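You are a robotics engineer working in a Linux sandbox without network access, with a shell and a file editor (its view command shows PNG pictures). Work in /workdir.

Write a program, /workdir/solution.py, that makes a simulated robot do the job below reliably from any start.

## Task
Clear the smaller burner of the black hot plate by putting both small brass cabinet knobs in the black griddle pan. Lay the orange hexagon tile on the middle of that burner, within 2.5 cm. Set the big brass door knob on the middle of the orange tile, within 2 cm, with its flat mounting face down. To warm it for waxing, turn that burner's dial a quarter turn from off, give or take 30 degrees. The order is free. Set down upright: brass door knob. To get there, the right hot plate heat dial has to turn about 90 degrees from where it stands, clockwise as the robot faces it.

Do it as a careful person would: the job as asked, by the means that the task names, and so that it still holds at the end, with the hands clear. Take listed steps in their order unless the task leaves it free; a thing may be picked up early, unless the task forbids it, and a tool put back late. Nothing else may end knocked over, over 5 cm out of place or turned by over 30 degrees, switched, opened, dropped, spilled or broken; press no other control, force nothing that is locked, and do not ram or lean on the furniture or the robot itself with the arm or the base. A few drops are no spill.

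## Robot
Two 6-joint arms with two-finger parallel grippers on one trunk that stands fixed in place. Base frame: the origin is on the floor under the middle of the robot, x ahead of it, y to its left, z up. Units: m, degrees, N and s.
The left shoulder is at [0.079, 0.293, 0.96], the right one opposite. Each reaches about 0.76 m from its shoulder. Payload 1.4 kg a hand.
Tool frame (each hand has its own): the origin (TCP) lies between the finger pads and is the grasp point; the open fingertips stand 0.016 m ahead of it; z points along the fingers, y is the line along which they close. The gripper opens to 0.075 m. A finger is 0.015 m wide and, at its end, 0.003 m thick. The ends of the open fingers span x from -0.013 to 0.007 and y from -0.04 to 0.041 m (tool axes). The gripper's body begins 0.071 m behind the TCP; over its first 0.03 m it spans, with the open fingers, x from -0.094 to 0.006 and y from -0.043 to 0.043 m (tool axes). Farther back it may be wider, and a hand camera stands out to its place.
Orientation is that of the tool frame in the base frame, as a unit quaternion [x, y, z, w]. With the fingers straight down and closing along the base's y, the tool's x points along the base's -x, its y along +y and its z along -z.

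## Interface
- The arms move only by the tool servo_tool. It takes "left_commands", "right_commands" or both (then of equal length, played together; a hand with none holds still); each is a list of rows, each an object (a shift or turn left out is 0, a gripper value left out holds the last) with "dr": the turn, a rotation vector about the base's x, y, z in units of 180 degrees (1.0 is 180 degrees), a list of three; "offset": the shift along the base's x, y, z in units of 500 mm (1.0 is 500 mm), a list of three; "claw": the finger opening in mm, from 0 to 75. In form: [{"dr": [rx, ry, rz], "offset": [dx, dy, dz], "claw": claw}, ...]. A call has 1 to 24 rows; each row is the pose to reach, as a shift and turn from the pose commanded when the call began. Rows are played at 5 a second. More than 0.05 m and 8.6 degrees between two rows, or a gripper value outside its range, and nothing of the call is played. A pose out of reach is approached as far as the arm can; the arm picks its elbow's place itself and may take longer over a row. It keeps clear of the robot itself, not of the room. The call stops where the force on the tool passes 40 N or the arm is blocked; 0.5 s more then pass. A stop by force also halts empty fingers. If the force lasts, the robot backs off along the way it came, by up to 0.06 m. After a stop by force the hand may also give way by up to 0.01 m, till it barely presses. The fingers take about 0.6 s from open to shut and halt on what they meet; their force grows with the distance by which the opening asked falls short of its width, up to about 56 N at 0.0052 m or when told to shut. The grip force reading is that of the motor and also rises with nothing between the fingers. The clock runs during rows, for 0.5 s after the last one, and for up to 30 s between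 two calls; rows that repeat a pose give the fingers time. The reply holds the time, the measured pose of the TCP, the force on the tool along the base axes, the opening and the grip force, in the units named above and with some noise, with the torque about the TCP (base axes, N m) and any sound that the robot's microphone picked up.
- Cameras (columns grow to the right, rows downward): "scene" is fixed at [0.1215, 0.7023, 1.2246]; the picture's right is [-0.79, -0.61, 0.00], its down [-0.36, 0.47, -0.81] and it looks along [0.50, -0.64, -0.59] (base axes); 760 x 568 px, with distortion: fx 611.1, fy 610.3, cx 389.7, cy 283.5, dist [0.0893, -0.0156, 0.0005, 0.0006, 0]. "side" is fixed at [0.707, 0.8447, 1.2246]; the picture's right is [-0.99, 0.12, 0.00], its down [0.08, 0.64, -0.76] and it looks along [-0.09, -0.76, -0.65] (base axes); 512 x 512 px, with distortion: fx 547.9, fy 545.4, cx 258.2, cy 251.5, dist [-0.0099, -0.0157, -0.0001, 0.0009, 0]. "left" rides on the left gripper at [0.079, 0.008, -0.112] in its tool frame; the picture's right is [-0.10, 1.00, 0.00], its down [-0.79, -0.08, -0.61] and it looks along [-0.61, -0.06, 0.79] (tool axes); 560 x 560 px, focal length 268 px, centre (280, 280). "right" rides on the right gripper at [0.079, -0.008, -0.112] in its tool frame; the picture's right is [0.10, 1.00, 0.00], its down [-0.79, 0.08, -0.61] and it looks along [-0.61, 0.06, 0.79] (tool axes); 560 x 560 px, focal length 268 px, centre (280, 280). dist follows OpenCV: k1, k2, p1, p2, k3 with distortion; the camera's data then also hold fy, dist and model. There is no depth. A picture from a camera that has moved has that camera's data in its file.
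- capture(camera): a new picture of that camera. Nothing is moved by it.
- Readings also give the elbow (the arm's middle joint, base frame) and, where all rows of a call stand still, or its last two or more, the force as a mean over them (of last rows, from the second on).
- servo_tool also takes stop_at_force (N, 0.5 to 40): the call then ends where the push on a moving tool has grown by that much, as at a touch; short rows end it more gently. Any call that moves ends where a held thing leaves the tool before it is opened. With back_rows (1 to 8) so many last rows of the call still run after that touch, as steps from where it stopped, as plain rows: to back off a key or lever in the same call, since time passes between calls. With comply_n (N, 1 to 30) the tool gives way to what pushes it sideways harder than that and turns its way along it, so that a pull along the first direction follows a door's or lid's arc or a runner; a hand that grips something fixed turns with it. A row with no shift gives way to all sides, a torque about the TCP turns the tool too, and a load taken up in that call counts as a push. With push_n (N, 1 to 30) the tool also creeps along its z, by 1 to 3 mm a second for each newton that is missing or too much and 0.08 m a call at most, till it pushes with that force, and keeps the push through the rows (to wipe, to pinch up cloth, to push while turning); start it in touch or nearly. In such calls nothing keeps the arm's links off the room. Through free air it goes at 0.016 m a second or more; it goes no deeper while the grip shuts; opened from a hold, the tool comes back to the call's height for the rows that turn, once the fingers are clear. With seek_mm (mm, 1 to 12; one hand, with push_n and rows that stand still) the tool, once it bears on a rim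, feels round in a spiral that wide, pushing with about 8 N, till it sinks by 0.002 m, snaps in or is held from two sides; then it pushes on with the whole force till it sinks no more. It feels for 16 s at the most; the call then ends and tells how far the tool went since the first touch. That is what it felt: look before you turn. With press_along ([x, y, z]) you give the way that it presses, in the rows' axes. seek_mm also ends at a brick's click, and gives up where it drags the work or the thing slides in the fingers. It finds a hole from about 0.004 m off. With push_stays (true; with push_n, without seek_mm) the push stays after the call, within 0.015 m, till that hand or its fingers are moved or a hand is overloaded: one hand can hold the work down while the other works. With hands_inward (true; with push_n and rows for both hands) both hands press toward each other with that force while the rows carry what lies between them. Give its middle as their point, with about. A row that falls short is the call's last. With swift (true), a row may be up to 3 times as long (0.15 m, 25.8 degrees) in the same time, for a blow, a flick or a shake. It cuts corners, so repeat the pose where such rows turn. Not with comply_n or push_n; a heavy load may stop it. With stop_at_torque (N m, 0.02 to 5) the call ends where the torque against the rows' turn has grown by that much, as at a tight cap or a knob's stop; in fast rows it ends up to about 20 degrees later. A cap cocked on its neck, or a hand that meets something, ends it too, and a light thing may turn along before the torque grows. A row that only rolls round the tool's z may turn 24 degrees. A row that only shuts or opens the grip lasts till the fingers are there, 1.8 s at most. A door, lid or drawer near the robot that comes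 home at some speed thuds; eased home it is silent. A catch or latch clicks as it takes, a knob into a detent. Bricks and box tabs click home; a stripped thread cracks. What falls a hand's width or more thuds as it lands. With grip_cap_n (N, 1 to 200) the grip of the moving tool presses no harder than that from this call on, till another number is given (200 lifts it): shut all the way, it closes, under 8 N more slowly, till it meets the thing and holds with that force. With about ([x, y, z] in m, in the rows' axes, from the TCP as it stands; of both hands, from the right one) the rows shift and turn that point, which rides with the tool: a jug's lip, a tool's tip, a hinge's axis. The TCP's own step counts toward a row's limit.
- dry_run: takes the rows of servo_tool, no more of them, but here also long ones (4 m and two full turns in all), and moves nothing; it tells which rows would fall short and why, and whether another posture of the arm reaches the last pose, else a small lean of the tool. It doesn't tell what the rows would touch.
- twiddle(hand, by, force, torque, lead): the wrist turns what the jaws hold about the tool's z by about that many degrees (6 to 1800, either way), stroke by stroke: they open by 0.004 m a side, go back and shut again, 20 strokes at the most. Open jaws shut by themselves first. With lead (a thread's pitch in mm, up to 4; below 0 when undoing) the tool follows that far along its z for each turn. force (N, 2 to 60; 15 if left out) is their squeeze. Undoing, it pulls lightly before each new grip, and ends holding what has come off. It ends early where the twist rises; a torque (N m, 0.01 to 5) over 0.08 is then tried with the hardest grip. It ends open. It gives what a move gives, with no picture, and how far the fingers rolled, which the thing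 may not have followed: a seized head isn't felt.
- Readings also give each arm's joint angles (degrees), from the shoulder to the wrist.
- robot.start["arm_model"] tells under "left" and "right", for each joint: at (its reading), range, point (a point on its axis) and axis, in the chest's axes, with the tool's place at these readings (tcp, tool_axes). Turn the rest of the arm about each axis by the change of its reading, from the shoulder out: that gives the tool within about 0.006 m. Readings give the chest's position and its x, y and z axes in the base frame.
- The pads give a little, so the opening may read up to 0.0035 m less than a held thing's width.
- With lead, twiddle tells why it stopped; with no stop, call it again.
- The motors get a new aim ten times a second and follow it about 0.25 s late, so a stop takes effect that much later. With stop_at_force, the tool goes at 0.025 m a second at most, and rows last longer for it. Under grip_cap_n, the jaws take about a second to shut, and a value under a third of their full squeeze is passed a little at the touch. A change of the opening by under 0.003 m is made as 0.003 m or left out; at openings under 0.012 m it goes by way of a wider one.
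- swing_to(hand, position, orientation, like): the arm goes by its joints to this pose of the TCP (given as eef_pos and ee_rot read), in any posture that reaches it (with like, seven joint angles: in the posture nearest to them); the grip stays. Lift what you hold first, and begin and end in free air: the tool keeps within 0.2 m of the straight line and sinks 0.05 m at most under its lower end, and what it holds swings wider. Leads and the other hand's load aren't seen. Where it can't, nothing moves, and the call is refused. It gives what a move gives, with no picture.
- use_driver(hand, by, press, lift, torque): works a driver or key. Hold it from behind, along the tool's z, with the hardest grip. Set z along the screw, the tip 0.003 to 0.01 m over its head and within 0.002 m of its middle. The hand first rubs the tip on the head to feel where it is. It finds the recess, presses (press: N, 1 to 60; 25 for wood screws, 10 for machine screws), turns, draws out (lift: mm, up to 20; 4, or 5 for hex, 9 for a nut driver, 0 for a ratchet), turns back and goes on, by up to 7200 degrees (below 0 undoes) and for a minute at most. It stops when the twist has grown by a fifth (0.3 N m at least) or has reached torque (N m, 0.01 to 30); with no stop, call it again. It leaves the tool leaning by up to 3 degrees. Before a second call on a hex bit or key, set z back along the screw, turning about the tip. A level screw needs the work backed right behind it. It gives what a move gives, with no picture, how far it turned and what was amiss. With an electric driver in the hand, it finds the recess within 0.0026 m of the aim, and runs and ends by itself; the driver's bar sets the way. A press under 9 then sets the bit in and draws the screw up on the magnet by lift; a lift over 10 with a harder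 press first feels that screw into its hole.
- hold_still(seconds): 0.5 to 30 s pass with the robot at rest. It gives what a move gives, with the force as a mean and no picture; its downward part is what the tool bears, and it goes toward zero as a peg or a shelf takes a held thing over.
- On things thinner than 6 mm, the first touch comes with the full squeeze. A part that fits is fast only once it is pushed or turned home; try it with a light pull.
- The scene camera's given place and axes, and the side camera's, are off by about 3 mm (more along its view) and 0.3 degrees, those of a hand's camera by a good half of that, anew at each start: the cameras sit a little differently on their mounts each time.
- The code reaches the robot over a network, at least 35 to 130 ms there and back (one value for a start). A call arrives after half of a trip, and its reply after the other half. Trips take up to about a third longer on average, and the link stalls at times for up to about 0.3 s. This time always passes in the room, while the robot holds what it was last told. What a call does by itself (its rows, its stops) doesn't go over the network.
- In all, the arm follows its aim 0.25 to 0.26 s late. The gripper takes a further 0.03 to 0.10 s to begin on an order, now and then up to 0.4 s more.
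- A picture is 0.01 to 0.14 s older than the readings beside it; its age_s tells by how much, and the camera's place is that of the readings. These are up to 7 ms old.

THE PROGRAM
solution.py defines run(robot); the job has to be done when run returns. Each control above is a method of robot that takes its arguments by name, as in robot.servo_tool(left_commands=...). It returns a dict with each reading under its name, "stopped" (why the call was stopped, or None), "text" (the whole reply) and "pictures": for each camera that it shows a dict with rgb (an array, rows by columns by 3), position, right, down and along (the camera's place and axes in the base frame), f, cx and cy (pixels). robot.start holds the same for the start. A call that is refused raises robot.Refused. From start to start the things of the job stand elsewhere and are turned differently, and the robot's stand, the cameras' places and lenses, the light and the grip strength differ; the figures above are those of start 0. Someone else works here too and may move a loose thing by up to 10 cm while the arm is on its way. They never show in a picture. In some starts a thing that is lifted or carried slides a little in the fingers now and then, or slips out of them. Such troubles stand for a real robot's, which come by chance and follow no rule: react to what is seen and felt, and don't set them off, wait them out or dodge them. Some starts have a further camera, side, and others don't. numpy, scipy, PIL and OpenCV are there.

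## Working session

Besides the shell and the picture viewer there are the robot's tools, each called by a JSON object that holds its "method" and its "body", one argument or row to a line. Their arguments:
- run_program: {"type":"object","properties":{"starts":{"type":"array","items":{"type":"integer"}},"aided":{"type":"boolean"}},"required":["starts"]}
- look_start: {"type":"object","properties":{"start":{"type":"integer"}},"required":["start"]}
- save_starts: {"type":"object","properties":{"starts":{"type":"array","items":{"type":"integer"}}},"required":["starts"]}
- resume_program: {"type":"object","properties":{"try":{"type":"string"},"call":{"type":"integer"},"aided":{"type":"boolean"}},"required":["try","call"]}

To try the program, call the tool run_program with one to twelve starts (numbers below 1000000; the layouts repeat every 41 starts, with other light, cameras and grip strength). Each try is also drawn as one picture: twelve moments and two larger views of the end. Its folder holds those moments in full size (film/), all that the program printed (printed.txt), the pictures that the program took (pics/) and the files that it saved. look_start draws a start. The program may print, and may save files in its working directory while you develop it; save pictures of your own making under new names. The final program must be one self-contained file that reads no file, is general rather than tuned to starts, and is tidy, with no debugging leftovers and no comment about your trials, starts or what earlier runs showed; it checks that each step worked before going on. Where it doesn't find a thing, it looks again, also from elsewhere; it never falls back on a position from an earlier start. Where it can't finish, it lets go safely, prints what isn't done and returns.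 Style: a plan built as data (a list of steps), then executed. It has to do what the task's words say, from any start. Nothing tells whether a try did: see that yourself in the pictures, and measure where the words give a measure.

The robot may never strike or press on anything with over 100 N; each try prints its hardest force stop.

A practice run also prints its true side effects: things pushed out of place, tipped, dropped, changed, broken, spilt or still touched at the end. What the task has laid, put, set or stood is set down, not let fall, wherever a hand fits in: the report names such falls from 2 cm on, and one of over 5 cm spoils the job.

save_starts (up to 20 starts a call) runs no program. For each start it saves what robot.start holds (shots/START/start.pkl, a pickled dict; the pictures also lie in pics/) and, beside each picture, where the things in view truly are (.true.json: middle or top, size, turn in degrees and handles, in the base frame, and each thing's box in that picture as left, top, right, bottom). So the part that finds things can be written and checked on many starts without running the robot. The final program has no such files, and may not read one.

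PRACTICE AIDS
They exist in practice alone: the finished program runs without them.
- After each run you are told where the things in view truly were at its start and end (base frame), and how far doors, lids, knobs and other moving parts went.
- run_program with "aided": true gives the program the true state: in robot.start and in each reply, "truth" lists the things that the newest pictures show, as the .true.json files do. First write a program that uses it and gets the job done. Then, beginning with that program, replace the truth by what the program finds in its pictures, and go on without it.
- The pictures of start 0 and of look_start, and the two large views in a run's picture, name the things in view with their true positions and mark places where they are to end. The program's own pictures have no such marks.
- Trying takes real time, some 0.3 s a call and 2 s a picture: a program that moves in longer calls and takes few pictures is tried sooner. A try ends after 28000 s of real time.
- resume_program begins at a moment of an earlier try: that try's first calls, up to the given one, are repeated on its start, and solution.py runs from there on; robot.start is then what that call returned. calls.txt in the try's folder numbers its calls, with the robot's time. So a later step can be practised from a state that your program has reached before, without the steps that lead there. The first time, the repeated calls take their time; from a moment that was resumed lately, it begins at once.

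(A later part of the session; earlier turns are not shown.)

```bash
cd /workdir/dev; cat p5.py
```

```text
# ---------------------------------------------------------------- the work place

# Heights are above the counter. The hot plate's own frame starts under the middle of its smaller burner,
# with x away from the dials and y toward the bigger burner.
COUNTER_HEIGHT = 0.44
PLATE_TOP, RING_TOP, BURNER_TOP, PAN_FLOOR, PAN_TOP = 0.0616, 0.0655, 0.075, 0.0795, 0.091
BURNER_RADIUS, RING_RADIUS, PAN_RADIUS, PAN_FLOOR_RADIUS = 0.0725, 0.0805, 0.125, 0.103
BIG_BURNER = np.array([0.0, 0.25, 0.0])
PLATE_LID = rectangle(-0.1248, 0.1238, -0.124, 0.374, PLATE_TOP)
PLATE_FOOT = rectangle(-0.1348, 0.1217, -0.1226, 0.373, 0.0097)
DIAL_FOOT, DIAL_AXIS, DIAL_WIDTH = np.array([-0.138, 0.0, 0.0375]), np.array([0.977, 0.0, -0.21]), 0.034
DIAL_RIM = DIAL_FOOT + circle(0.016, count=24) @ turn(1, -78).T
LANDMARKS = {
    "plate": np.r_[outline(PLATE_LID, FAR, DARK), outline(PLATE_FOOT, NEAR, DARK, closed=False),
                   outline(PLATE_FOOT[[3, 0]], NEAR, BRIGHT, closed=False),
                   outline(circle(RING_RADIUS, RING_TOP, 72), NEAR, BRIGHT)],
    "dials": np.r_[outline(DIAL_RIM, inside=BRIGHT), outline(DIAL_RIM + BIG_BURNER, inside=BRIGHT)],
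    "pan": np.r_[outline(circle(PAN_RADIUS, PAN_TOP, 72), FAR), outline(circle(PAN_RADIUS, PAN_TOP, 36), NEAR, BRIGHT, 1)],
    "counter": outline([0.9 * Y, 0 * Y], inside=BRIGHT, closed=False),
    "counter's end": outline([0 * X, 0.45 * X], inside=BRIGHT, closed=False),
}
# Where the poses of the landmarks and the errors of the cameras and joints stand among the fitted values.
SLOTS = {"plate": [0, 1, 2, 3], "dials": [0, 1, 2, 3], "pan": [4, 5, 2, 3], "counter": [6, 7, 2, 8], "counter's end": [6, 7, 2, 8],
         "scene": np.arange(9, 15), "side": np.arange(15, 21), "left": np.arange(21, 27), "right": np.arange(27, 33),
         "left play": np.arange(33, 39), "right play": np.arange(39, 45)}
POSE_DOUBT = [0.015, 0.015, 0.003, 3.0, 0.01, 0.01, 0.01, 0.01, 1.0]
CAMERA_DOUBT = [0.004] * 3 + [0.3] * 3
JOINT_DOUBT = [1.5, 1.5, 2.0, 2.5, 2.5, 3.0]
JOINT_PLAY = [0.2, 0.2, 0.25, 0.35, 0.3, 0.3]
FIRST_SPREAD = np.diag(np.r_[POSE_DOUBT, 2 * CAMERA_DOUBT, 2 * JOINT_DOUBT, 2 * JOINT_PLAY] ** 2)


def joint_offsets(side, values):
    """What the true joint angles have beyond the read ones: a lasting part, and one that changes with the posture."""
    return values[..., SLOTS[side]] + values[..., SLOTS[f"{side} play"]]


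def hand_hulls(opening):
    """Convex sets of points (tool axes) round the fingers and the gripper's body."""
    finger = np.array([[0.008, -0.001, 0.018], [-0.014, -0.001, 0.018], [0.008, 0.005, 0.018], [0.008, -0.001, -0.066],
                       [0.008, 0.03, -0.066], [0.008, 0.03, -0.05], [-0.085, -0.001, -0.055], [-0.085, 0.02, -0.055]])
    finger += opening / 2 * Y
    return [finger, finger * [1, -1, 1], grid([0.008, -0.09], [-0.058, 0.058], [-0.057, -0.085]),
            grid([0.0, -0.088], [-0.044, 0.044], [-0.08, -0.17])]


class Site:
    """The hot plate, the pan and the counter, fitted together with the errors of the cameras and the joints."""

    def __init__(self, robot, arms):
        self.robot, self.arms = robot, arms
        self.values = np.zeros(len(FIRST_SPREAD))
        self.spread = FIRST_SPREAD.copy()
        self.last_looked = {side: arm.read_joints() for side, arm in arms.items()}
        self.fixed = [name for name in robot.start["pictures"] if name not in arms]

    def pose(self, landmark):
        return self.values[SLOTS[landmark]]

    def point(self, local, landmark="plate"):
        return placed(np.atleast_2d(local), self.pose(landmark)).reshape(np.shape(local))

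    def local(self, points):
        """Points in the hot plate's own frame."""
        pose = self.pose("plate")
        return (points - pose[:3]) @ turn(2, pose[3])

    def solids(self):
        """What stands in the arms' way, by name. An oven with things on it adjoins the counter's right end."""
        _, _, floor, heading = self.pose("plate")
        along, pan = self.pose("counter")[3], self.pose("pan")[:3]
        return {
            "counter": Solid(self.point([0.26, 0.7, 0], "counter"), (0.26, 0.7), floor, along),
            "oven": Solid(self.point([0.26, -0.3, 0], "counter"), (0.26, 0.3), floor + 0.3, along),
            "things on the oven": Solid(self.point([0.29, -0.3, 0], "counter"), (0.23, 0.295), floor + 0.47, along),
            "plate": Solid(self.point(PLATE_LID.mean(0)), tuple(np.ptp(PLATE_LID, axis=0)[:2] / 2), floor + PLATE_TOP, heading),
            "ring": Solid(self.point(0 * Z), (RING_RADIUS,), floor + RING_TOP),
            "burner": Solid(self.point(0 * Z), (BURNER_RADIUS,), floor + BURNER_TOP),
            "pan": Solid(pan, (PAN_FLOOR_RADIUS,), floor + PAN_FLOOR),
            "pan rim": Solid(pan, (PAN_RADIUS,), floor + PAN_TOP, hollow=PAN_FLOOR_RADIUS),
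        }

    def view(self, camera, reply=None):
        """A new picture, placed as well as is known, with the arms masked out."""
        reply = reply or self.robot.capture(camera=camera)
        view = View(reply["pictures"][camera])
        view.camera, view.mount = camera, (view.eye, view.axes)
        if camera in self.arms:
            view.joints = self.arms[camera].read_joints()
            tcp, axes = forward(camera, view.joints)
            view.mount = (view.eye - tcp) @ axes, axes.T @ view.axes
        view.eye, view.axes = self.camera_pose(view, self.values)
        for side, arm in self.arms.items():
            tcp, axes = arm.pose()
            for hull in hand_hulls(arm.opening()):
                view.cover(tcp + hull @ axes.T)
            if side != camera:
                bones = skeleton(side, arm.joints())[:4]
                for ends in zip(bones, bones[1:]):
                    view.cover((np.array(ends)[:, None] + 0.06 * np.r_[np.eye(3), -np.eye(3)]).reshape(-1, 3))
        view.plain *= view.free
        return view

    def camera_pose(self, view, values):
        eye, axes = view.mount
        if view.camera not in self.arms:
            errors = values[..., SLOTS[view.camera]]
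            return eye + errors[..., :3], spin(errors[..., 3:]) @ axes
        tcp, tool = forward(view.camera, view.joints + joint_offsets(view.camera, values))
        return tcp + tool @ eye, tool @ axes

    def tracer(self, views, landmarks=LANDMARKS, thin=1):
        """A function that traces the landmarks in one of these views for trials of all the values."""
        screens = [self.solids()[name] for name in ("plate", "pan", "pan rim")]
        marks = {(view, name): LANDMARKS[name][in_sight(self.point(LANDMARKS[name][:, :3], name), view.eye, screens)][::thin]
                 for view in views for name in landmarks}

        def draw(view, trials):
            eye, axes = self.camera_pose(view, trials)
            return np.concatenate([trace(marks[view, name], trials[:, SLOTS[name]], view, eye[:, None], axes)
                                   for name in landmarks], axis=1)
        return draw

    def adopt(self, values, spread, views):
        self.values, self.spread = values, spread
        for side, arm in self.arms.items():
            arm.offset = joint_offsets(side, values)
        for view in views:
            view.eye, view.axes = self.camera_pose(view, values)

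    def align(self, views, landmarks, trials=5000):
        """Search as widely as the doubt goes for the values that explain these pictures, then fit them.

        Returns the share of the marks in sight that found their edge.
        """
        draw, sketch = self.tracer(views, landmarks), self.tracer(views, landmarks, thin=3)
        random, root = np.random.default_rng(0), np.linalg.cholesky(self.spread)
        steps = np.zeros((1, len(self.values)))
        for blur, width, kept in ((8, 1.2, 400), (4, 0.35, 150), (2.5, 0.18, 60), (1.5, 0.1, 30)):
            steps = steps[random.integers(len(steps), size=trials)] + width * random.normal(size=(trials, len(self.values)))
            steps = steps[np.argsort(-edge_scores(views, sketch, self.values + steps @ root.T, blur))[:kept * trials // 5000]]
        fits = [fit_edges(views, draw, self.values, self.spread, self.values + root @ step) for step in (0 * steps[0], *steps[::3])]
        values, spread, found, sought = max(fits, key=lambda fit: fit[2] - np.square(np.linalg.solve(root, fit[0] - self.values)).sum() / 2)
        self.adopt(values, spread, views)
        return found / (sought + 10)

    def refit(self, views, landmarks):
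        """Fit all values afresh to these views."""
        prior = np.where(np.arange(len(self.values)) < len(POSE_DOUBT), self.values, 0)
        self.adopt(*fit_edges(views, self.tracer(views, landmarks), prior, FIRST_SPREAD, self.values, (4, 3, 2))[:2], views)

    def search(self, views, landmark, places):
        """Put a landmark at that one of these places in the hot plate's frame where its outline shows best."""
        poses = np.c_[self.point(places), np.full(len(places), self.pose("plate")[3])]
        scores = edge_scores(views, lambda view, trials: trace(LANDMARKS[landmark], trials, view), poses, 1.5)
        self.values[SLOTS[landmark]] = poses[scores.argmax()]

    def find_plate(self, views):
        body = np.r_[outline(PLATE_LID, FAR, DARK, 0.04), outline(PLATE_FOOT, NEAR, DARK, 0.04)]
        rings = np.r_[outline(circle(BURNER_RADIUS, BURNER_TOP, 12), spacing=1),
                      outline(circle(PAN_RADIUS, PAN_TOP) + BIG_BURNER, spacing=1)]
        poses = grid(np.arange(0.3, 0.85, 0.015), np.arange(-0.65, 0.5, 0.015), [COUNTER_HEIGHT], np.arange(-60, 61, 4))
        scores = edge_scores(views, lambda view, trials: trace(body, trials, view), poses, 5)
        best = np.argsort(-scores)[:3000]
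        scores = scores[best] + edge_scores(views, lambda view, trials: trace(rings, trials, view), poses[best], 4)
        self.values[SLOTS["plate"]] = poses[best[scores.argmax()]]
        self.values[SLOTS["pan"][:2]] = self.point(BIG_BURNER)[:2]

    def survey(self, fixed, hands):
        """Find the landmarks and the joints' offsets from scratch. Returns whether the pictures bear them out."""
        self.adopt(np.zeros(len(FIRST_SPREAD)), FIRST_SPREAD.copy(), fixed + hands)
        self.find_plate(fixed)
        shares = [self.align([view], ["plate"]) for view in fixed]
        self.search(fixed, "pan", BIG_BURNER + grid(*[np.arange(-0.06, 0.061, 0.003)] * 2, [0]))
        self.search(fixed, "counter", grid(np.arange(-0.45, -0.14, 0.002), [-0.3], [0]))
        self.refit(fixed, ["plate", "pan", "counter"])
        shares += [self.align([view for view in hands if view.camera == side], ["plate", "pan", "counter"]) for side in SIDES]
        self.search(fixed + hands, "counter's end", grid([self.local(self.pose("counter")[:3])[0]], np.arange(-0.8, -0.2, 0.002), [0]))
        self.refit(fixed + hands, LANDMARKS)
        return np.mean(shares) > 0.4

    def update(self, view, afresh=False):
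        """Let a new picture of a hand's camera correct that arm's joint offsets; afresh, little is taken as known."""
        lasting, play = SLOTS[view.camera], SLOTS[f"{view.camera} play"]
        kept = np.ones(len(self.values))
        kept[play] = 0.8 * np.exp(-np.abs(view.joints - self.last_looked[view.camera]).max() / 30)
        self.values = kept * self.values
        self.spread = self.spread * np.outer(kept, kept) + FIRST_SPREAD * (1 - kept ** 2)
        self.spread[lasting, lasting] += afresh * np.square(JOINT_DOUBT) / 2
        self.last_looked[view.camera] = view.joints
        return self.align([view], LANDMARKS, 5000 if afresh else 2000)
```

```bash
cd /workdir/dev; cat p6.py p7.py
```

```text
# ---------------------------------------------------------------- the loose things

BOX_HALF, BOX_HEIGHT, BOX_BAND = (0.045, 0.03), 0.05, 0.013
TILE_CORNER, TILE_FLAT, TILE_THICKNESS = 0.045, 0.039, 0.007


def lathe(*profile):
    """Convex pieces of a round thing, from (radius, height) pairs."""
    return np.array([np.r_[circle(*low), circle(*high)] for low, high in zip(profile, profile[1:])])


@dataclass(eq=False)
class Thing:
    """A loose thing: how it looks, and its middle and axes as last seen."""
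    name: str
    colour: str
    pieces: np.ndarray
    middle: np.ndarray = None
    axes: np.ndarray = None

    def __post_init__(self):
        self.radius, self.height = self.pieces[..., 0].max(), np.ptp(self.pieces[..., 2])
        self.pieces = self.pieces - (self.pieces[..., 2].max() - self.height / 2) * Z

    def seen(self):
        return self.middle is not None

    def rise(self, axes):
        """How high the middle is above what the thing rests on."""
        return self.height / 2 if abs(axes[2, 2]) > 0.7 else self.radius

    def base(self):
        return self.middle - self.rise(self.axes) * Z

    def solid(self):
        radius = self.radius if abs(self.axes[2, 2]) > 0.7 else np.hypot(self.radius, self.height / 2)
        return Solid(self.middle, (radius,), self.middle[2] + self.rise(self.axes))

    def area(self, view, middle):
        """Roughly how many pixels it fills where nothing hides it."""
        return 1.2 * self.radius * self.height * (view.focal[0] / np.linalg.norm(middle - view.eye)) ** 2

    def overlap(self, view, middle, axes):
        """Of the pixels that it would fill in that pose: the evidence for it, those of its colour, those in sight."""
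        pixels = view.pixels(middle + self.pieces @ axes.T)
        low = np.maximum(pixels.min((0, 1)) - 2, 0).astype(int)
        high = np.minimum(pixels.max((0, 1)) + 3, view.size).astype(int)
        if pixels.min() < -9e3 or np.any(high <= low):
            return np.zeros(3)
        mask = np.zeros((high - low)[::-1], np.uint8)
        for piece in (pixels - low) * 16:
            cv2.fillConvexPoly(mask, cv2.convexHull(piece.astype(np.int32)), 255, cv2.LINE_AA, 4)
        window = np.s_[low[1]:high[1], low[0]:high[0]]
        colour, plain = view.colours[self.colour][window] * mask / 255, view.plain[window] * (mask / 255)
        return np.array([colour.sum() - 0.4 * plain.sum(), colour.sum(), colour.sum() + plain.sum()])

    def fit(self, views, pose_of, units):
        """The pose pose_of(values), for values near 0, in which it shows best, and the evidence for that pose."""
        def evidence(values):
            return sum(self.overlap(view, *pose_of(values))[0] / area for view, area in zip(views, areas))

        values = np.zeros(len(units))
        areas = [self.area(view, pose_of(values)[0]) for view in views]
        best = evidence(values)
        for size in (8, 4, 2, 1, 0.5):
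            for _ in range(4):
                trials = values + size * np.r_[np.diag(units), -np.diag(units)]
                scores = [evidence(trial) for trial in trials]
                if max(scores) <= best:
                    break
                values, best = trials[np.argmax(scores)], max(scores)
        return pose_of(values), best

    def fit_resting(self, views, middle, axes):
        """The same for a thing that may only have slid and turned on its support."""
        units = [0.001, 0.001] if self.colour == "brass" and abs(axes[2, 2]) > 0.7 else [0.001, 0.001, 2.0]
        return self.fit(views, lambda values: (middle + [*values[:2], 0], turn(2, sum(values[2:])) @ axes), units)

    def share(self, views, middle, axes):
        """Which share of it shows its colour, as far as it is in sight, in the picture that shows it best."""
        return max(coloured / (seen + 25) for _, coloured, seen in (self.overlap(view, middle, axes) for view in views))

    def screen(self, view, solids):
        """Leave those pixels out of a picture in which one of the solids stands before the thing."""
        size = np.hypot(self.radius, self.height / 2) + 0.01
        points = self.middle + grid(*[np.linspace(-size, size, 41)] * 2) @ square_to(self.middle - view.eye)
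        hidden = ~in_sight(points, view.eye, [solid for solid in solids if solid.top > self.base()[2] + 0.004])
        reach = 1 + 0.08 * size * view.focal[0] / np.linalg.norm(self.middle - view.eye)
        for pixel in view.pixels(points[hidden]):
            cv2.circle(view.plain, np.int32(pixel), int(reach), 0, -1)

    def erase(self, views):
        """Take the thing out of the pictures' colour maps, so that it is not found twice."""
        for view in views:
            mask = np.zeros_like(view.free)
            for piece in view.pixels(self.middle + self.pieces @ self.axes.T):
                if piece.min() > -9e3:
                    cv2.fillConvexPoly(mask, cv2.convexHull(piece.astype(np.int32)), 1)
            kept = 1 - cv2.dilate(mask, np.ones((7, 7), np.uint8))
            view.colours[self.colour] *= kept
            view.plain *= kept


def make_things():
    knob = lathe((0.0125, 0), (0.015, 0.0045), (0.006, 0.0125), (0.005, 0.021), (0.009, 0.025))
    return [Thing("tile", "orange", np.r_[circle(TILE_CORNER, 0, 6), circle(TILE_CORNER, TILE_THICKNESS, 6)][None]),
            Thing("door knob", "brass", lathe((0.031, 0), (0.031, 0.005), (0.012, 0.012), (0.011, 0.03), (0.024, 0.041),
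                                              (0.027, 0.05), (0.016, 0.064))),
            Thing("first cabinet knob", "brass", knob), Thing("second cabinet knob", "brass", knob)]


def find(thing, views, solids, heights=()):
    """Search pictures for a thing that rests on one of the solids or at one of the heights. Returns its pose."""
    places = []
    for view in views:
        count, _, stats, centres = cv2.connectedComponentsWithStats(np.uint8(view.colours[thing.colour] > 0.5))
        for centre in centres[1:][stats[1:, cv2.CC_STAT_AREA] > 12]:
            for top in {solid.top for solid in solids} | set(heights):
                place = view.at_height(centre, top + thing.height / 2)
                under = support(solids, place)
                if under == top or top in heights and 0 < under < top:
                    places.append(place)
    places.sort(key=lambda place: -sum(thing.overlap(view, place, np.eye(3))[0] / thing.area(view, place) for view in views))
    distinct = [place for index, place in enumerate(places)
                if all(np.linalg.norm(place - other) > 0.008 for other in places[:index])]
    fits = [thing.fit_resting(views, place, np.eye(3)) for place in distinct[:4]]
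    if fits:
        pose, _ = max(fits, key=lambda fit: fit[1])
        return pose, thing.share(views, *pose)
    return None, 0


def find_box(tile, views, box):
    """The box under the tile, by the blue band along the foot of its long sides.

    Unless the pictures clearly say otherwise, it is where it was last seen, or else under the tile's middle.
    """
    along, up = np.r_[grid(np.linspace(-0.9, 0.9, 10), [-1, 1]), grid([-1, 1], np.linspace(-0.5, 0.5, 10))].T
    inner, outer = (np.stack([along * (BOX_HALF[0] + margin), 0 * up + BOX_HALF[1], BOX_BAND / 2 + up * (BOX_BAND / 2 + margin)], 1)
                    for margin in (-0.003, 0.003))
    foot, shifts = np.r_[tile.base() - BOX_HEIGHT * Z, 0], np.linspace(-0.042, 0.042, 29)
    likely = foot + grid([0], [0], [0], np.arange(180))
    if box and box.rim_distance(tile.middle) < 0:
        likely = np.array([[*box.centre, box.heading]])
    poses = np.r_[likely, foot + grid(shifts, shifts, [0], np.arange(0, 180, 4))]
    scores = 14.0 * (np.arange(len(poses)) < len(likely))
    for view in views:
        averted = (level(poses[:, 3] + 90) * (view.eye - poses[:, :3])).sum(1) < 0
        facing = poses + np.outer(averted, [0, 0, 0, 180])
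        for rim, sign in ((inner, 1), (outer, -1)):
            scores += sign * view.sample(view.blue * view.free, view.pixels(placed(rim, facing))).sum(1)
    best = poses[scores.argmax()]
    return Solid(best[:3], BOX_HALF, tile.base()[2], best[3])


def read_dial(view, foot, heading):
    """How far the dial's fin is turned clockwise from upright (-45 to 135), and how clearly it shows (0 to 1)."""
    axis, right = turn(2, heading) @ DIAL_AXIS, level(heading - 90)
    across, up = np.meshgrid(*[np.linspace(-0.012, 0.012, 49)] * 2)
    pixels = view.pixels(foot - 0.012 * axis + across[..., None] * right + up[..., None] * np.cross(right, axis))
    face = cv2.remap(view.tone, pixels.astype(np.float32), None, cv2.INTER_LINEAR)
    upward, rightward = np.gradient(cv2.GaussianBlur(face, (0, 0), 1.5))
    slope = (rightward + 1j * upward) * (np.hypot(across, up) < 0.011) * view.sample(view.free, pixels)
    ways = slope ** 2 / (np.abs(slope) + 0.02)
    return (45 - np.degrees(np.angle(ways.sum())) / 2) % 180 - 45, np.abs(ways.sum()) / (np.abs(ways).sum() + 1)


# ---------------------------------------------------------------- choosing poses

BLOCKED = 25.0
FINGERTIP = 0.016
PUSH_DEPTH = 0.0055
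PARKED = np.array([0.0, -8.0, 108.0, 66.0, 0.0, 0.0])
ROOM = 0.02


@dataclass
class Move:
    """Tool poses that one arm is to pass in their order, and how hard that is for it."""
    arm: Arm
    tcps: np.ndarray
    axes: np.ndarray
    opening: float
    cost: float = 0.0
    index: int = 0
    shift: np.ndarray = 0.0
    slide: np.ndarray = 0.0

    def pose(self, index):
        return self.tcps[index] + self.shift, self.axes[index]


@dataclass
class Grasp:
    """How a thing is taken: the opening, the widths that mean a hold, its weight and the squeeze (N).

    Each hold of a round thing: a point of the tool (x, z), its height over the thing's middle, a cost.
    """
    opening: float
    width: tuple
    weight: float
    squeeze: float
    holds: tuple = ()


TILE_GRASP = Grasp(0.06, (0.0035, 0.01), 0.8, 200)
KNOB_GRASP = Grasp(0.05, (0.018, 0.04), 0.4, 18, (
    (-0.003, 0.006, 0.0045, 0), (-0.005, 0.011, 0.0065, 1.5), (-0.003, 0.014, 0.0095, 8), (-0.004, 0.017, 0.01, 12),
    (-0.005, 0.02, 0.01, 18), (-0.006, 0.023, 0.01, 24), (-0.007, 0.026, 0.01, 30)))
DOOR_KNOB_GRASP = Grasp(0.075, (0.052, 0.068), 2.4, 200, (
    (-0.005, 0.003, 0.014, 0), (-0.005, 0.009, 0.018, 1.5), (-0.005, 0.012, 0.024, 8), (-0.004, 0.016, 0.028, 12),
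    (-0.005, 0.02, 0.029, 18), (-0.007, 0.025, 0.029, 24), (-0.009, 0.03, 0.029, 30)))


def tightness(room):
    """A cost that sets in where the room (1 is ample) gets short, and rises steeply where there is none."""
    return np.maximum(1 - room, 0) ** 2 + 50 * np.maximum(-room, 0)


def strain(arm, tcps, axes, opening, solids):
    """How hard each row of poses is for an arm: little reach to spare, joints near their ends, little clearance."""
    joints, spare = inverse(arm.side, tcps, np.broadcast_to(axes, tcps.shape + (3,)), arm.offset)
    low, high = joints - arm.offset - JOINT_LOW, JOINT_HIGH - joints + arm.offset
    low[..., 2] = high[..., 1] = np.inf
    cost = tightness((spare.min(-1) - 0.001) / 0.008) + tightness(np.minimum(low, high).min((-1, -2)) / 5)
    near = cost < BLOCKED
    cost[near] += tightness(arm.room(joints[near], hand_balls(opening), solids).min(-1) / 0.003)
    return cost


def easiest(arms, tcps, axes, opening, solids, costs, what):
    """The easiest among rows of poses, for any of the arms."""
    moves = []
    for arm in arms:
        totals = costs + strain(arm, tcps, axes, opening, solids)
        best = totals.argmin()
        moves.append(Move(arm, tcps[best], np.broadcast_to(axes[best], tcps[best].shape + (3,)), opening, totals[best], best))
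    return cheapest([move for move in moves if move.cost < BLOCKED], what)


def cheapest(moves, what):
    if not moves:
        raise Trouble(f"no arm can {what}")
    return min(moves, key=lambda move: move.cost)


def possible(plan, cases):
    """The moves for those of the cases that can be planned."""
    moves = []
    for case in cases:
        with suppress(Trouble):
            moves.append(plan(*case))
    return moves


def bearing(arm, points):
    return heading_of(points - arm_base(arm.side))


def grown(solids, wider, higher):
    return [Solid(solid.centre, np.add(solid.half, wider), solid.top + higher, solid.heading) for solid in solids]


def plan_route(arm, goal, balls, solids):
    """Joint angles to pass on the way to a goal: none if the way is clear, else raised, drawn-in or stretched ones."""
    ends = np.array([arm.target + arm.offset, goal])
    tcps, axes = forward(arm.side, ends)
    room_at_ends = arm.room(ends, balls, solids)
    routes = [ends]
    for back, rise in sorted(grid([-0.1, -0.05, 0, 0.06, 0.12, 0.2], np.arange(0, 0.42, 0.02)), key=lambda way: abs(way) @ [2, 1])[1:]:
        vias = tcps - back * level(bearing(arm, tcps))
        vias[:, 2] = np.maximum(vias[:, 2], vias[:, 2].min() + rise)
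        vias = np.clip(arm.solve(vias, axes), JOINT_LOW + arm.offset, JOINT_HIGH + arm.offset)
        routes.append(np.array([ends[0], *(via for via, end in zip(vias, ends) if np.abs(via - end).max() > 0.1), goal]))
    lacks = []
    for route in routes:
        joints = np.concatenate([np.linspace(start, end, 25) for start, end in zip(route, route[1:])])
        gone = np.linalg.norm(forward(arm.side, joints)[0][:, None] - tcps, axis=-1)
        needed = np.minimum((room_at_ends + 0.2 * gone).min(-1), ROOM)
        lacks.append((needed - arm.room(joints, balls, solids)).max())
        if lacks[-1] < 0.003:
            break
    if min(lacks) > ROOM:
        raise Trouble(f"there is no clear way for the {arm.side} arm")
    return routes[np.argmin(lacks)][1:]


def plan_lookout(arm, point, solids, aside=0.0):
    """A pose from which the hand's camera looks down on a point, well clear of the fingers."""
    turned, pitch, distance = grid(np.arange(-60, 61, 15), np.arange(40, 101, 10), np.arange(0.24, 0.61, 0.04)).T
    axes = attitude(bearing(arm, point) + turned, pitch)
    tcps = point - np.einsum("nij,nj->ni", axes, [0.079, 0, -0.112] + distance[:, None] * [-0.35, 0, 0.94])
    costs = ((turned - aside) / 30) ** 2 + ((pitch - 75) / 25) ** 2 + ((distance - 0.32) / 0.1) ** 2
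    return easiest([arm], tcps[:, None], axes[:, None], 0.075, grown(solids, 0.04, 0.06), costs, "look there")


def plan_park(arm, points, eyes, solids):
    """A drawn-in pose that hides these points as little as can be from the eyes of the fixed cameras."""
    outward, raised = grid(np.arange(-30, 41, 10), [0, 10, 20]).T
    joints = PARKED + np.outer(SIDES[arm.side] * outward, np.eye(6)[0]) + np.outer(raised, [0, -1, 0, 1, 0, 0])
    _, elbow, wrist, knuckle, axes = skeleton(arm.side, joints)
    tcps = knuckle + axes @ WRIST_TO_TCP
    parts = np.stack([elbow, (elbow + wrist) / 2, wrist, knuckle, tcps - 0.09 * axes[..., 2], tcps], 1)
    sights = np.concatenate([np.linspace(eye, points, 40) for eye in eyes], axis=1)
    gaps = np.linalg.norm(parts[:, :, None, None] - sights, axis=-1).min((1, 2))
    costs = 10 * np.clip((0.11 - gaps) / 0.05, 0, 1).mean(1) + (np.abs(outward - 15) + raised) / 50
    return easiest([arm], tcps[:, None], axes[:, None], 0.075, grown(solids, 0.02, 0.02), costs, "get out of the way")


def plan_carry(arms, grasp, start, goals, stops, solids):
    """Moves to take a round thing whose middle is at start and to put it at one of the goals.

    Where no arm reaches both, it goes to one of the stops from which an arm can take it on.
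    Each move's poses: where the hand looks, where it lines up, where it holds the thing.
    """
    places = np.r_[[start], goals, stops]
    pitch, hold = grid(np.arange(24, 77, 4), range(len(grasp.holds))).T
    holds = np.array(grasp.holds)[hold.astype(int)]
    turned = np.arange(-60, 61, 15)
    options = []
    for arm in arms:
        axes = attitude(bearing(arm, places)[:, None, None] + turned, pitch[:, None])
        grip = places[:, None, None] + holds[:, None, 2:3] * Z - holds[:, None, :1] * axes[..., 0] - holds[:, None, 1:2] * axes[..., 2]
        lined_up = grip - 0.035 * axes[..., 2] + 0.005 * Z
        tcps = np.stack([lined_up + 0.06 * Z, lined_up, grip], -2)
        costs = strain(arm, tcps, axes[..., None, :, :], grasp.opening, solids) + (turned / 70) ** 2
        costs += (holds[:, 3] + ((pitch - 55) / 22) ** 2)[:, None] / 2
        options.append((tcps, axes, costs))
    ease = np.array([costs.min(-1) for *_, costs in options])
    ease[ease > BLOCKED] = np.inf
    hops = (ease[:, :, None] + ease[:, None]).min((0, 3))
    onward = hops[1:, 1:1 + len(goals)].min(1) + 6
    onward[:len(goals)] = np.arange(len(goals)) * 0.02
    end = 1 + np.argmin(hops[0, 1:] + onward)
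    if np.isinf(hops[0, end] + onward[end - 1]):
        raise Trouble("no arm can carry it there")
    side, style = np.unravel_index((ease[:, 0] + ease[:, end]).argmin(), ease[:, 0].shape)
    tcps, axes, costs = options[side]
    moves = []
    for place in (0, end):
        best = place, style, costs[place, style].argmin()
        moves.append(Move(arms[side], tcps[best], np.array([axes[best]] * 3), grasp.opening, costs[best]))
    return *moves, places[end]


def plan_drag(arm, thing, opening, solids):
    """A move that draws a pinched thing a little nearer. Its poses: drawn and eased up, down again, backed off, lifted."""
    turned, distance = grid(np.arange(-45, 46, 15), [0.01, 0.016, 0.022]).T
    slides = -distance[:, None] * level(bearing(arm, thing.middle) + turned)
    spots, (tcp, axes) = thing.middle + slides, arm.pose()
    costs = (turned / 45) ** 2 + (distance.max() - distance) / 0.004 + 10 * ~even(solids, spots, thing.radius + 0.002)
    costs += BLOCKED * (support(solids, spots) != support(solids, thing.middle))
    tcps = tcp + slides[:, None] + np.outer([0.004, 0, 0.005, 0.06], Z) - np.outer([0, 0, 0.035, 0.035], axes[:, 2])
    move = easiest([arm], tcps, np.broadcast_to(axes, (len(tcps), 1, 3, 3)), opening, solids, costs, f"draw the {thing.name} nearer")
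    return replace(move, slide=slides[move.index])


def tile_sides(axes):
    """The outward normals of the tile's sides as fingers meet them: they point where its corners show."""
    return circle(1, count=6) @ axes.T


def tile_corners(axes):
    return circle(TILE_CORNER, count=6) @ (axes @ turn(2, 30)).T


def tile_entry(tile, points, way):
    """How far points have to go along a level way till they meet the tile's outline (infinite if they miss it)."""
    sides = tile_sides(tile.axes)
    gaps, closing = (points - tile.middle) @ sides.T - TILE_FLAT, -(way @ sides.T)
    closing = np.where(np.abs(closing) < 1e-6, 1e-6, closing)
    entry = np.where(closing > 0, gaps / closing, -np.inf).max(-1)
    return np.where(entry < np.where(closing < 0, gaps / closing, np.inf).min(-1), entry, np.inf)


def plan_push(arms, tile, way, distance, headings, rolls, opening, depths, solids):
    """A move that slides the tile along a way by a distance, with the fingertips at one of the depths under its top.

    The fingers should meet the tile with a steep edge, as they would ride up on a sloping one.
    Its poses: where the hand looks, just above the start, the start, the end, backed off, lifted.
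    """
    heading, pitch, roll, depth, gap = grid(headings, np.arange(25, 91, 5), rolls, depths, [0.009, 0.003]).T
    axes = attitude(heading, pitch, roll)
    edge = [(x, FINGERTIP) for x in np.linspace(-0.013, 0.007, 8)] + [(0.007, z) for z in np.linspace(-0.008, 0.014, 12)]
    tips = np.array([(x, side * (opening / 2 + y), z) for x, z in edge for y in (0, 0.003) for side in (1, -1)])
    tips = tips @ np.swapaxes(axes, 1, 2)
    top = tile.middle[2] + TILE_THICKNESS / 2
    rise = tips[..., 2] - tips[..., 2].min(1, keepdims=True)
    low = rise < depth[:, None]
    tcps = tile.middle - 0.1 * way - (tips * low[..., None]).sum(1) / low.sum(1)[:, None]
    tcps[:, 2] = top - depth - tips[..., 2].min(1)
    entries = np.minimum(tile_entry(tile, tcps[:, None] + tips, way), 0.2)
    travel, lowest_travel = (np.where(band, entries, 0.2).min(1) for band in (low, rise < 0.0015))
    costs = 3 * ((lowest_travel - travel) / depth) ** 2 + (max(depths) - depth + 0.009 - gap) / 0.002 + BLOCKED * (travel == 0.2)
    costs += ((pitch - 70 + 0.4 * np.abs(roll)) / 25) ** 2
    ahead = np.where([1, 1, 1, 0, 0, 0], -gap[:, None], distance + np.array([0, 0, 0, 0.003, -0.016, -0.016]))
    above = np.array([0.075, 0.022, 0, 0, 0, 0.04])
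    tcps = (tcps + travel[:, None] * way)[:, None] + ahead[..., None] * way + above[:, None] * Z
    return replace(easiest(arms, tcps, axes[:, None], opening, solids, costs, "push the tile"), slide=distance * way)


def plan_nudge(arms, tile, way, distance, solids):
    """A push with the shut fingers, from any side."""
    return plan_push(arms, tile, way, distance, np.arange(-90, 91, 10), [-90, 0, 90], 0, [PUSH_DEPTH], solids)


def plan_draw(arms, tile, inward, distance, overhang, goal, solids):
    """A push toward an overhang at which the tile can be taken, best with two fingers astride what it lies on."""
    drawn = replace(tile, middle=tile.middle - distance * inward)
    scoop = cheapest(possible(plan_scoop, [(arm, drawn, inward, overhang, goal, solids) for arm in arms]), "get under the tile")
    stroke = arms, tile, -inward, min(distance, 0.06)
    moves = possible(plan_push, [(*stroke, [heading_of(inward)], [0], opening, depths, solids)
                                 for opening, depths in ((0.07, [0.014, 0.01, 0.007]), (0.045, [PUSH_DEPTH]))])
    moves += possible(plan_nudge, [(*stroke, solids)])
    move = cheapest([replace(move, cost=move.cost + (0.07 - move.opening) / 0.012) for move in moves], "push the tile")
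    return replace(move, cost=move.cost + scoop.cost + distance / 0.03)


def upper_side(axes):
    """The way from the lower finger to the upper one, for a hand that is rolled on its side."""
    return axes[..., 1] * np.sign(axes[..., 2:, 1])


def plan_scoop(arm, tile, inward, overhang, goal, solids):
    """A move that slips one finger under the overhanging tile and tilts it up on its far edge, ready to be pinched.

    Its poses: where the hand looks, before the tile, under it, at the pinch. Its cost includes laying it at the goal.
    """
    turned, pitch, roll = grid(np.arange(-45, 46, 7.5), np.arange(18, 60, 3), [-90, 90]).T
    heading, slope = heading_of(inward) + turned, np.tan(np.radians(pitch))
    axes, way = attitude(heading, pitch, roll), level(heading)
    corners = tile_corners(tile.axes)
    beyond = np.maximum(-corners @ inward - (-corners @ inward).max() + 0.008, 0)
    aim = tile.middle + beyond @ corners / beyond.sum() + 0.012 * inward - TILE_THICKNESS / 2 * Z
    near = aim + tile_entry(tile, aim, way)[:, None] * way
    edge = (tile.middle + corners) @ inward
    room = (edge.min() + overhang - near @ inward - 0.009 * np.abs(np.sin(np.radians(turned)))) / (way @ inward)
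    reach = (room - 0.003 - 0.002 * slope) / (1 + 0.7 * slope ** 2)
    length = ((tile.middle + corners - near[:, None]) * way[:, None]).sum(-1).max(1)
    along, up, opening = axes[..., 2], upper_side(axes), TILE_GRASP.opening
    middle_line = 0.003 * axes[..., 0] - FINGERTIP * along
    under = near + reach[:, None] * way - (reach * slope + 0.004)[:, None] * Z + middle_line + opening / 2 * up
    depth = reach * np.hypot(1, slope)
    pinched = near + length[:, None] * way + (depth + 0.003 - length)[:, None] * along + middle_line + TILE_THICKNESS / 2 * up
    before = under - (reach + 0.012)[:, None] * way
    costs = ((pitch - 18) / 14) ** 2 + (np.maximum(0.022 - depth, 0) / 0.005) ** 2 + (turned / 50) ** 2
    tcps = np.stack([before + 0.06 * Z, before, under, pinched], 1)
    move = easiest([arm], tcps, axes[:, None], opening, solids, costs, "get under the tile")
    return replace(move, cost=move.cost + plan_lay(arm, move.axes[-1], 0.04 * Z, turn(0, 90), goal, solids).cost)


def tilted(tile, tool):
    """The tile's pose once it is tilted up on its far edge to lie between fingers that point that way."""
    way = level(heading_of(tool[:, 2]))
    pivot = tile.base() + (tile_corners(tile.axes) @ way).max() * way
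    tilt = spin(np.cross(Z, way) * np.degrees(np.arcsin(-tool[2, 2])))
    return pivot + tilt @ (tile.middle - pivot), tilt @ tile.axes


def plan_lay(arm, tool, middle, axes_in_hand, goal, solids):
    """A move that lays the pinched tile (its pose in tool axes) with its lower face's middle at the goal, or near it.

    Its poses: above the place, with the far edge down, with the lower finger down, drawn out, lifted.
    """
    roll = 90 * np.sign(tool[2, 1])
    short, turned, pitch = grid(np.arange(0, 0.061, 0.005), np.arange(-45, 46, 7.5), np.arange(22, 52, 3)).T
    heading = bearing(arm, goal) + turned
    axes, way = attitude(heading, pitch, roll), level(heading)
    along, up, opening = axes[..., 2], upper_side(axes), 0.036
    far = tile_corners(axes_in_hand)[:, 2].max()
    pivot = goal - short[:, None] * level(bearing(arm, goal)) + far * way
    touching = pivot - far * along + TILE_THICKNESS / 2 * up - axes @ middle
    lever = far + middle[2] - FINGERTIP
    lowered = touching + lever * (along - way) + (opening - TILE_THICKNESS) / 2 * up
    lowered[:, 2] += 0.002 + 0.003 * up[:, 2]
    out = lowered - (2 * far - lever + 0.01) * way
    costs = ((pitch - 32) / 10) ** 2 + (turned / 60) ** 2 + short / 0.006
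    tcps = np.stack([touching + 0.025 * Z, touching, lowered, out, out + 0.06 * Z], 1)
    return easiest([arm], tcps, axes[:, None], opening, solids, costs, "lay the tile on the burner")


def plan_turn(arms, foot, heading, angle, solids):
    """A move that turns the dial clockwise by the angle or a part of it, with the fingers slanted to its axis.

    Its poses: where the hand looks, lined up, twelve along the stroke, drawn back. Also returns the stroke.
    """
    first, slant, part = grid(np.arange(-100, 41, 10), np.arange(0, 43, 7), [1, 0.5]).T
    axis = turn(2, heading) @ DIAL_AXIS
    rolls = first[:, None] + part[:, None] * angle * np.r_[0, 0, np.linspace(0, 1, 12), 1]
    facing = attitude(heading, -np.degrees(np.arcsin(axis[2])))
    axes = facing @ turn(2, rolls) @ turn(1, slant)[:, None]
    hold = np.array([-0.004, 0, 0.011])
    depth = (FINGERTIP - hold[2]) * np.cos(np.radians(slant)) + (0.013 + hold[0]) * np.sin(np.radians(slant))
    back = depth[:, None] + np.r_[0.045, 0.03, np.full(12, -0.003), 0.035]
    tcps = foot - back[..., None] * axis - axes @ hold + np.r_[0.06, np.zeros(14)][:, None] * Z
    move = easiest(arms, tcps, axes, 0.05, solids, (slant / 25) ** 2 + 8 * (1 - part), "turn the dial")
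    return move, angle * part[move.index]
```

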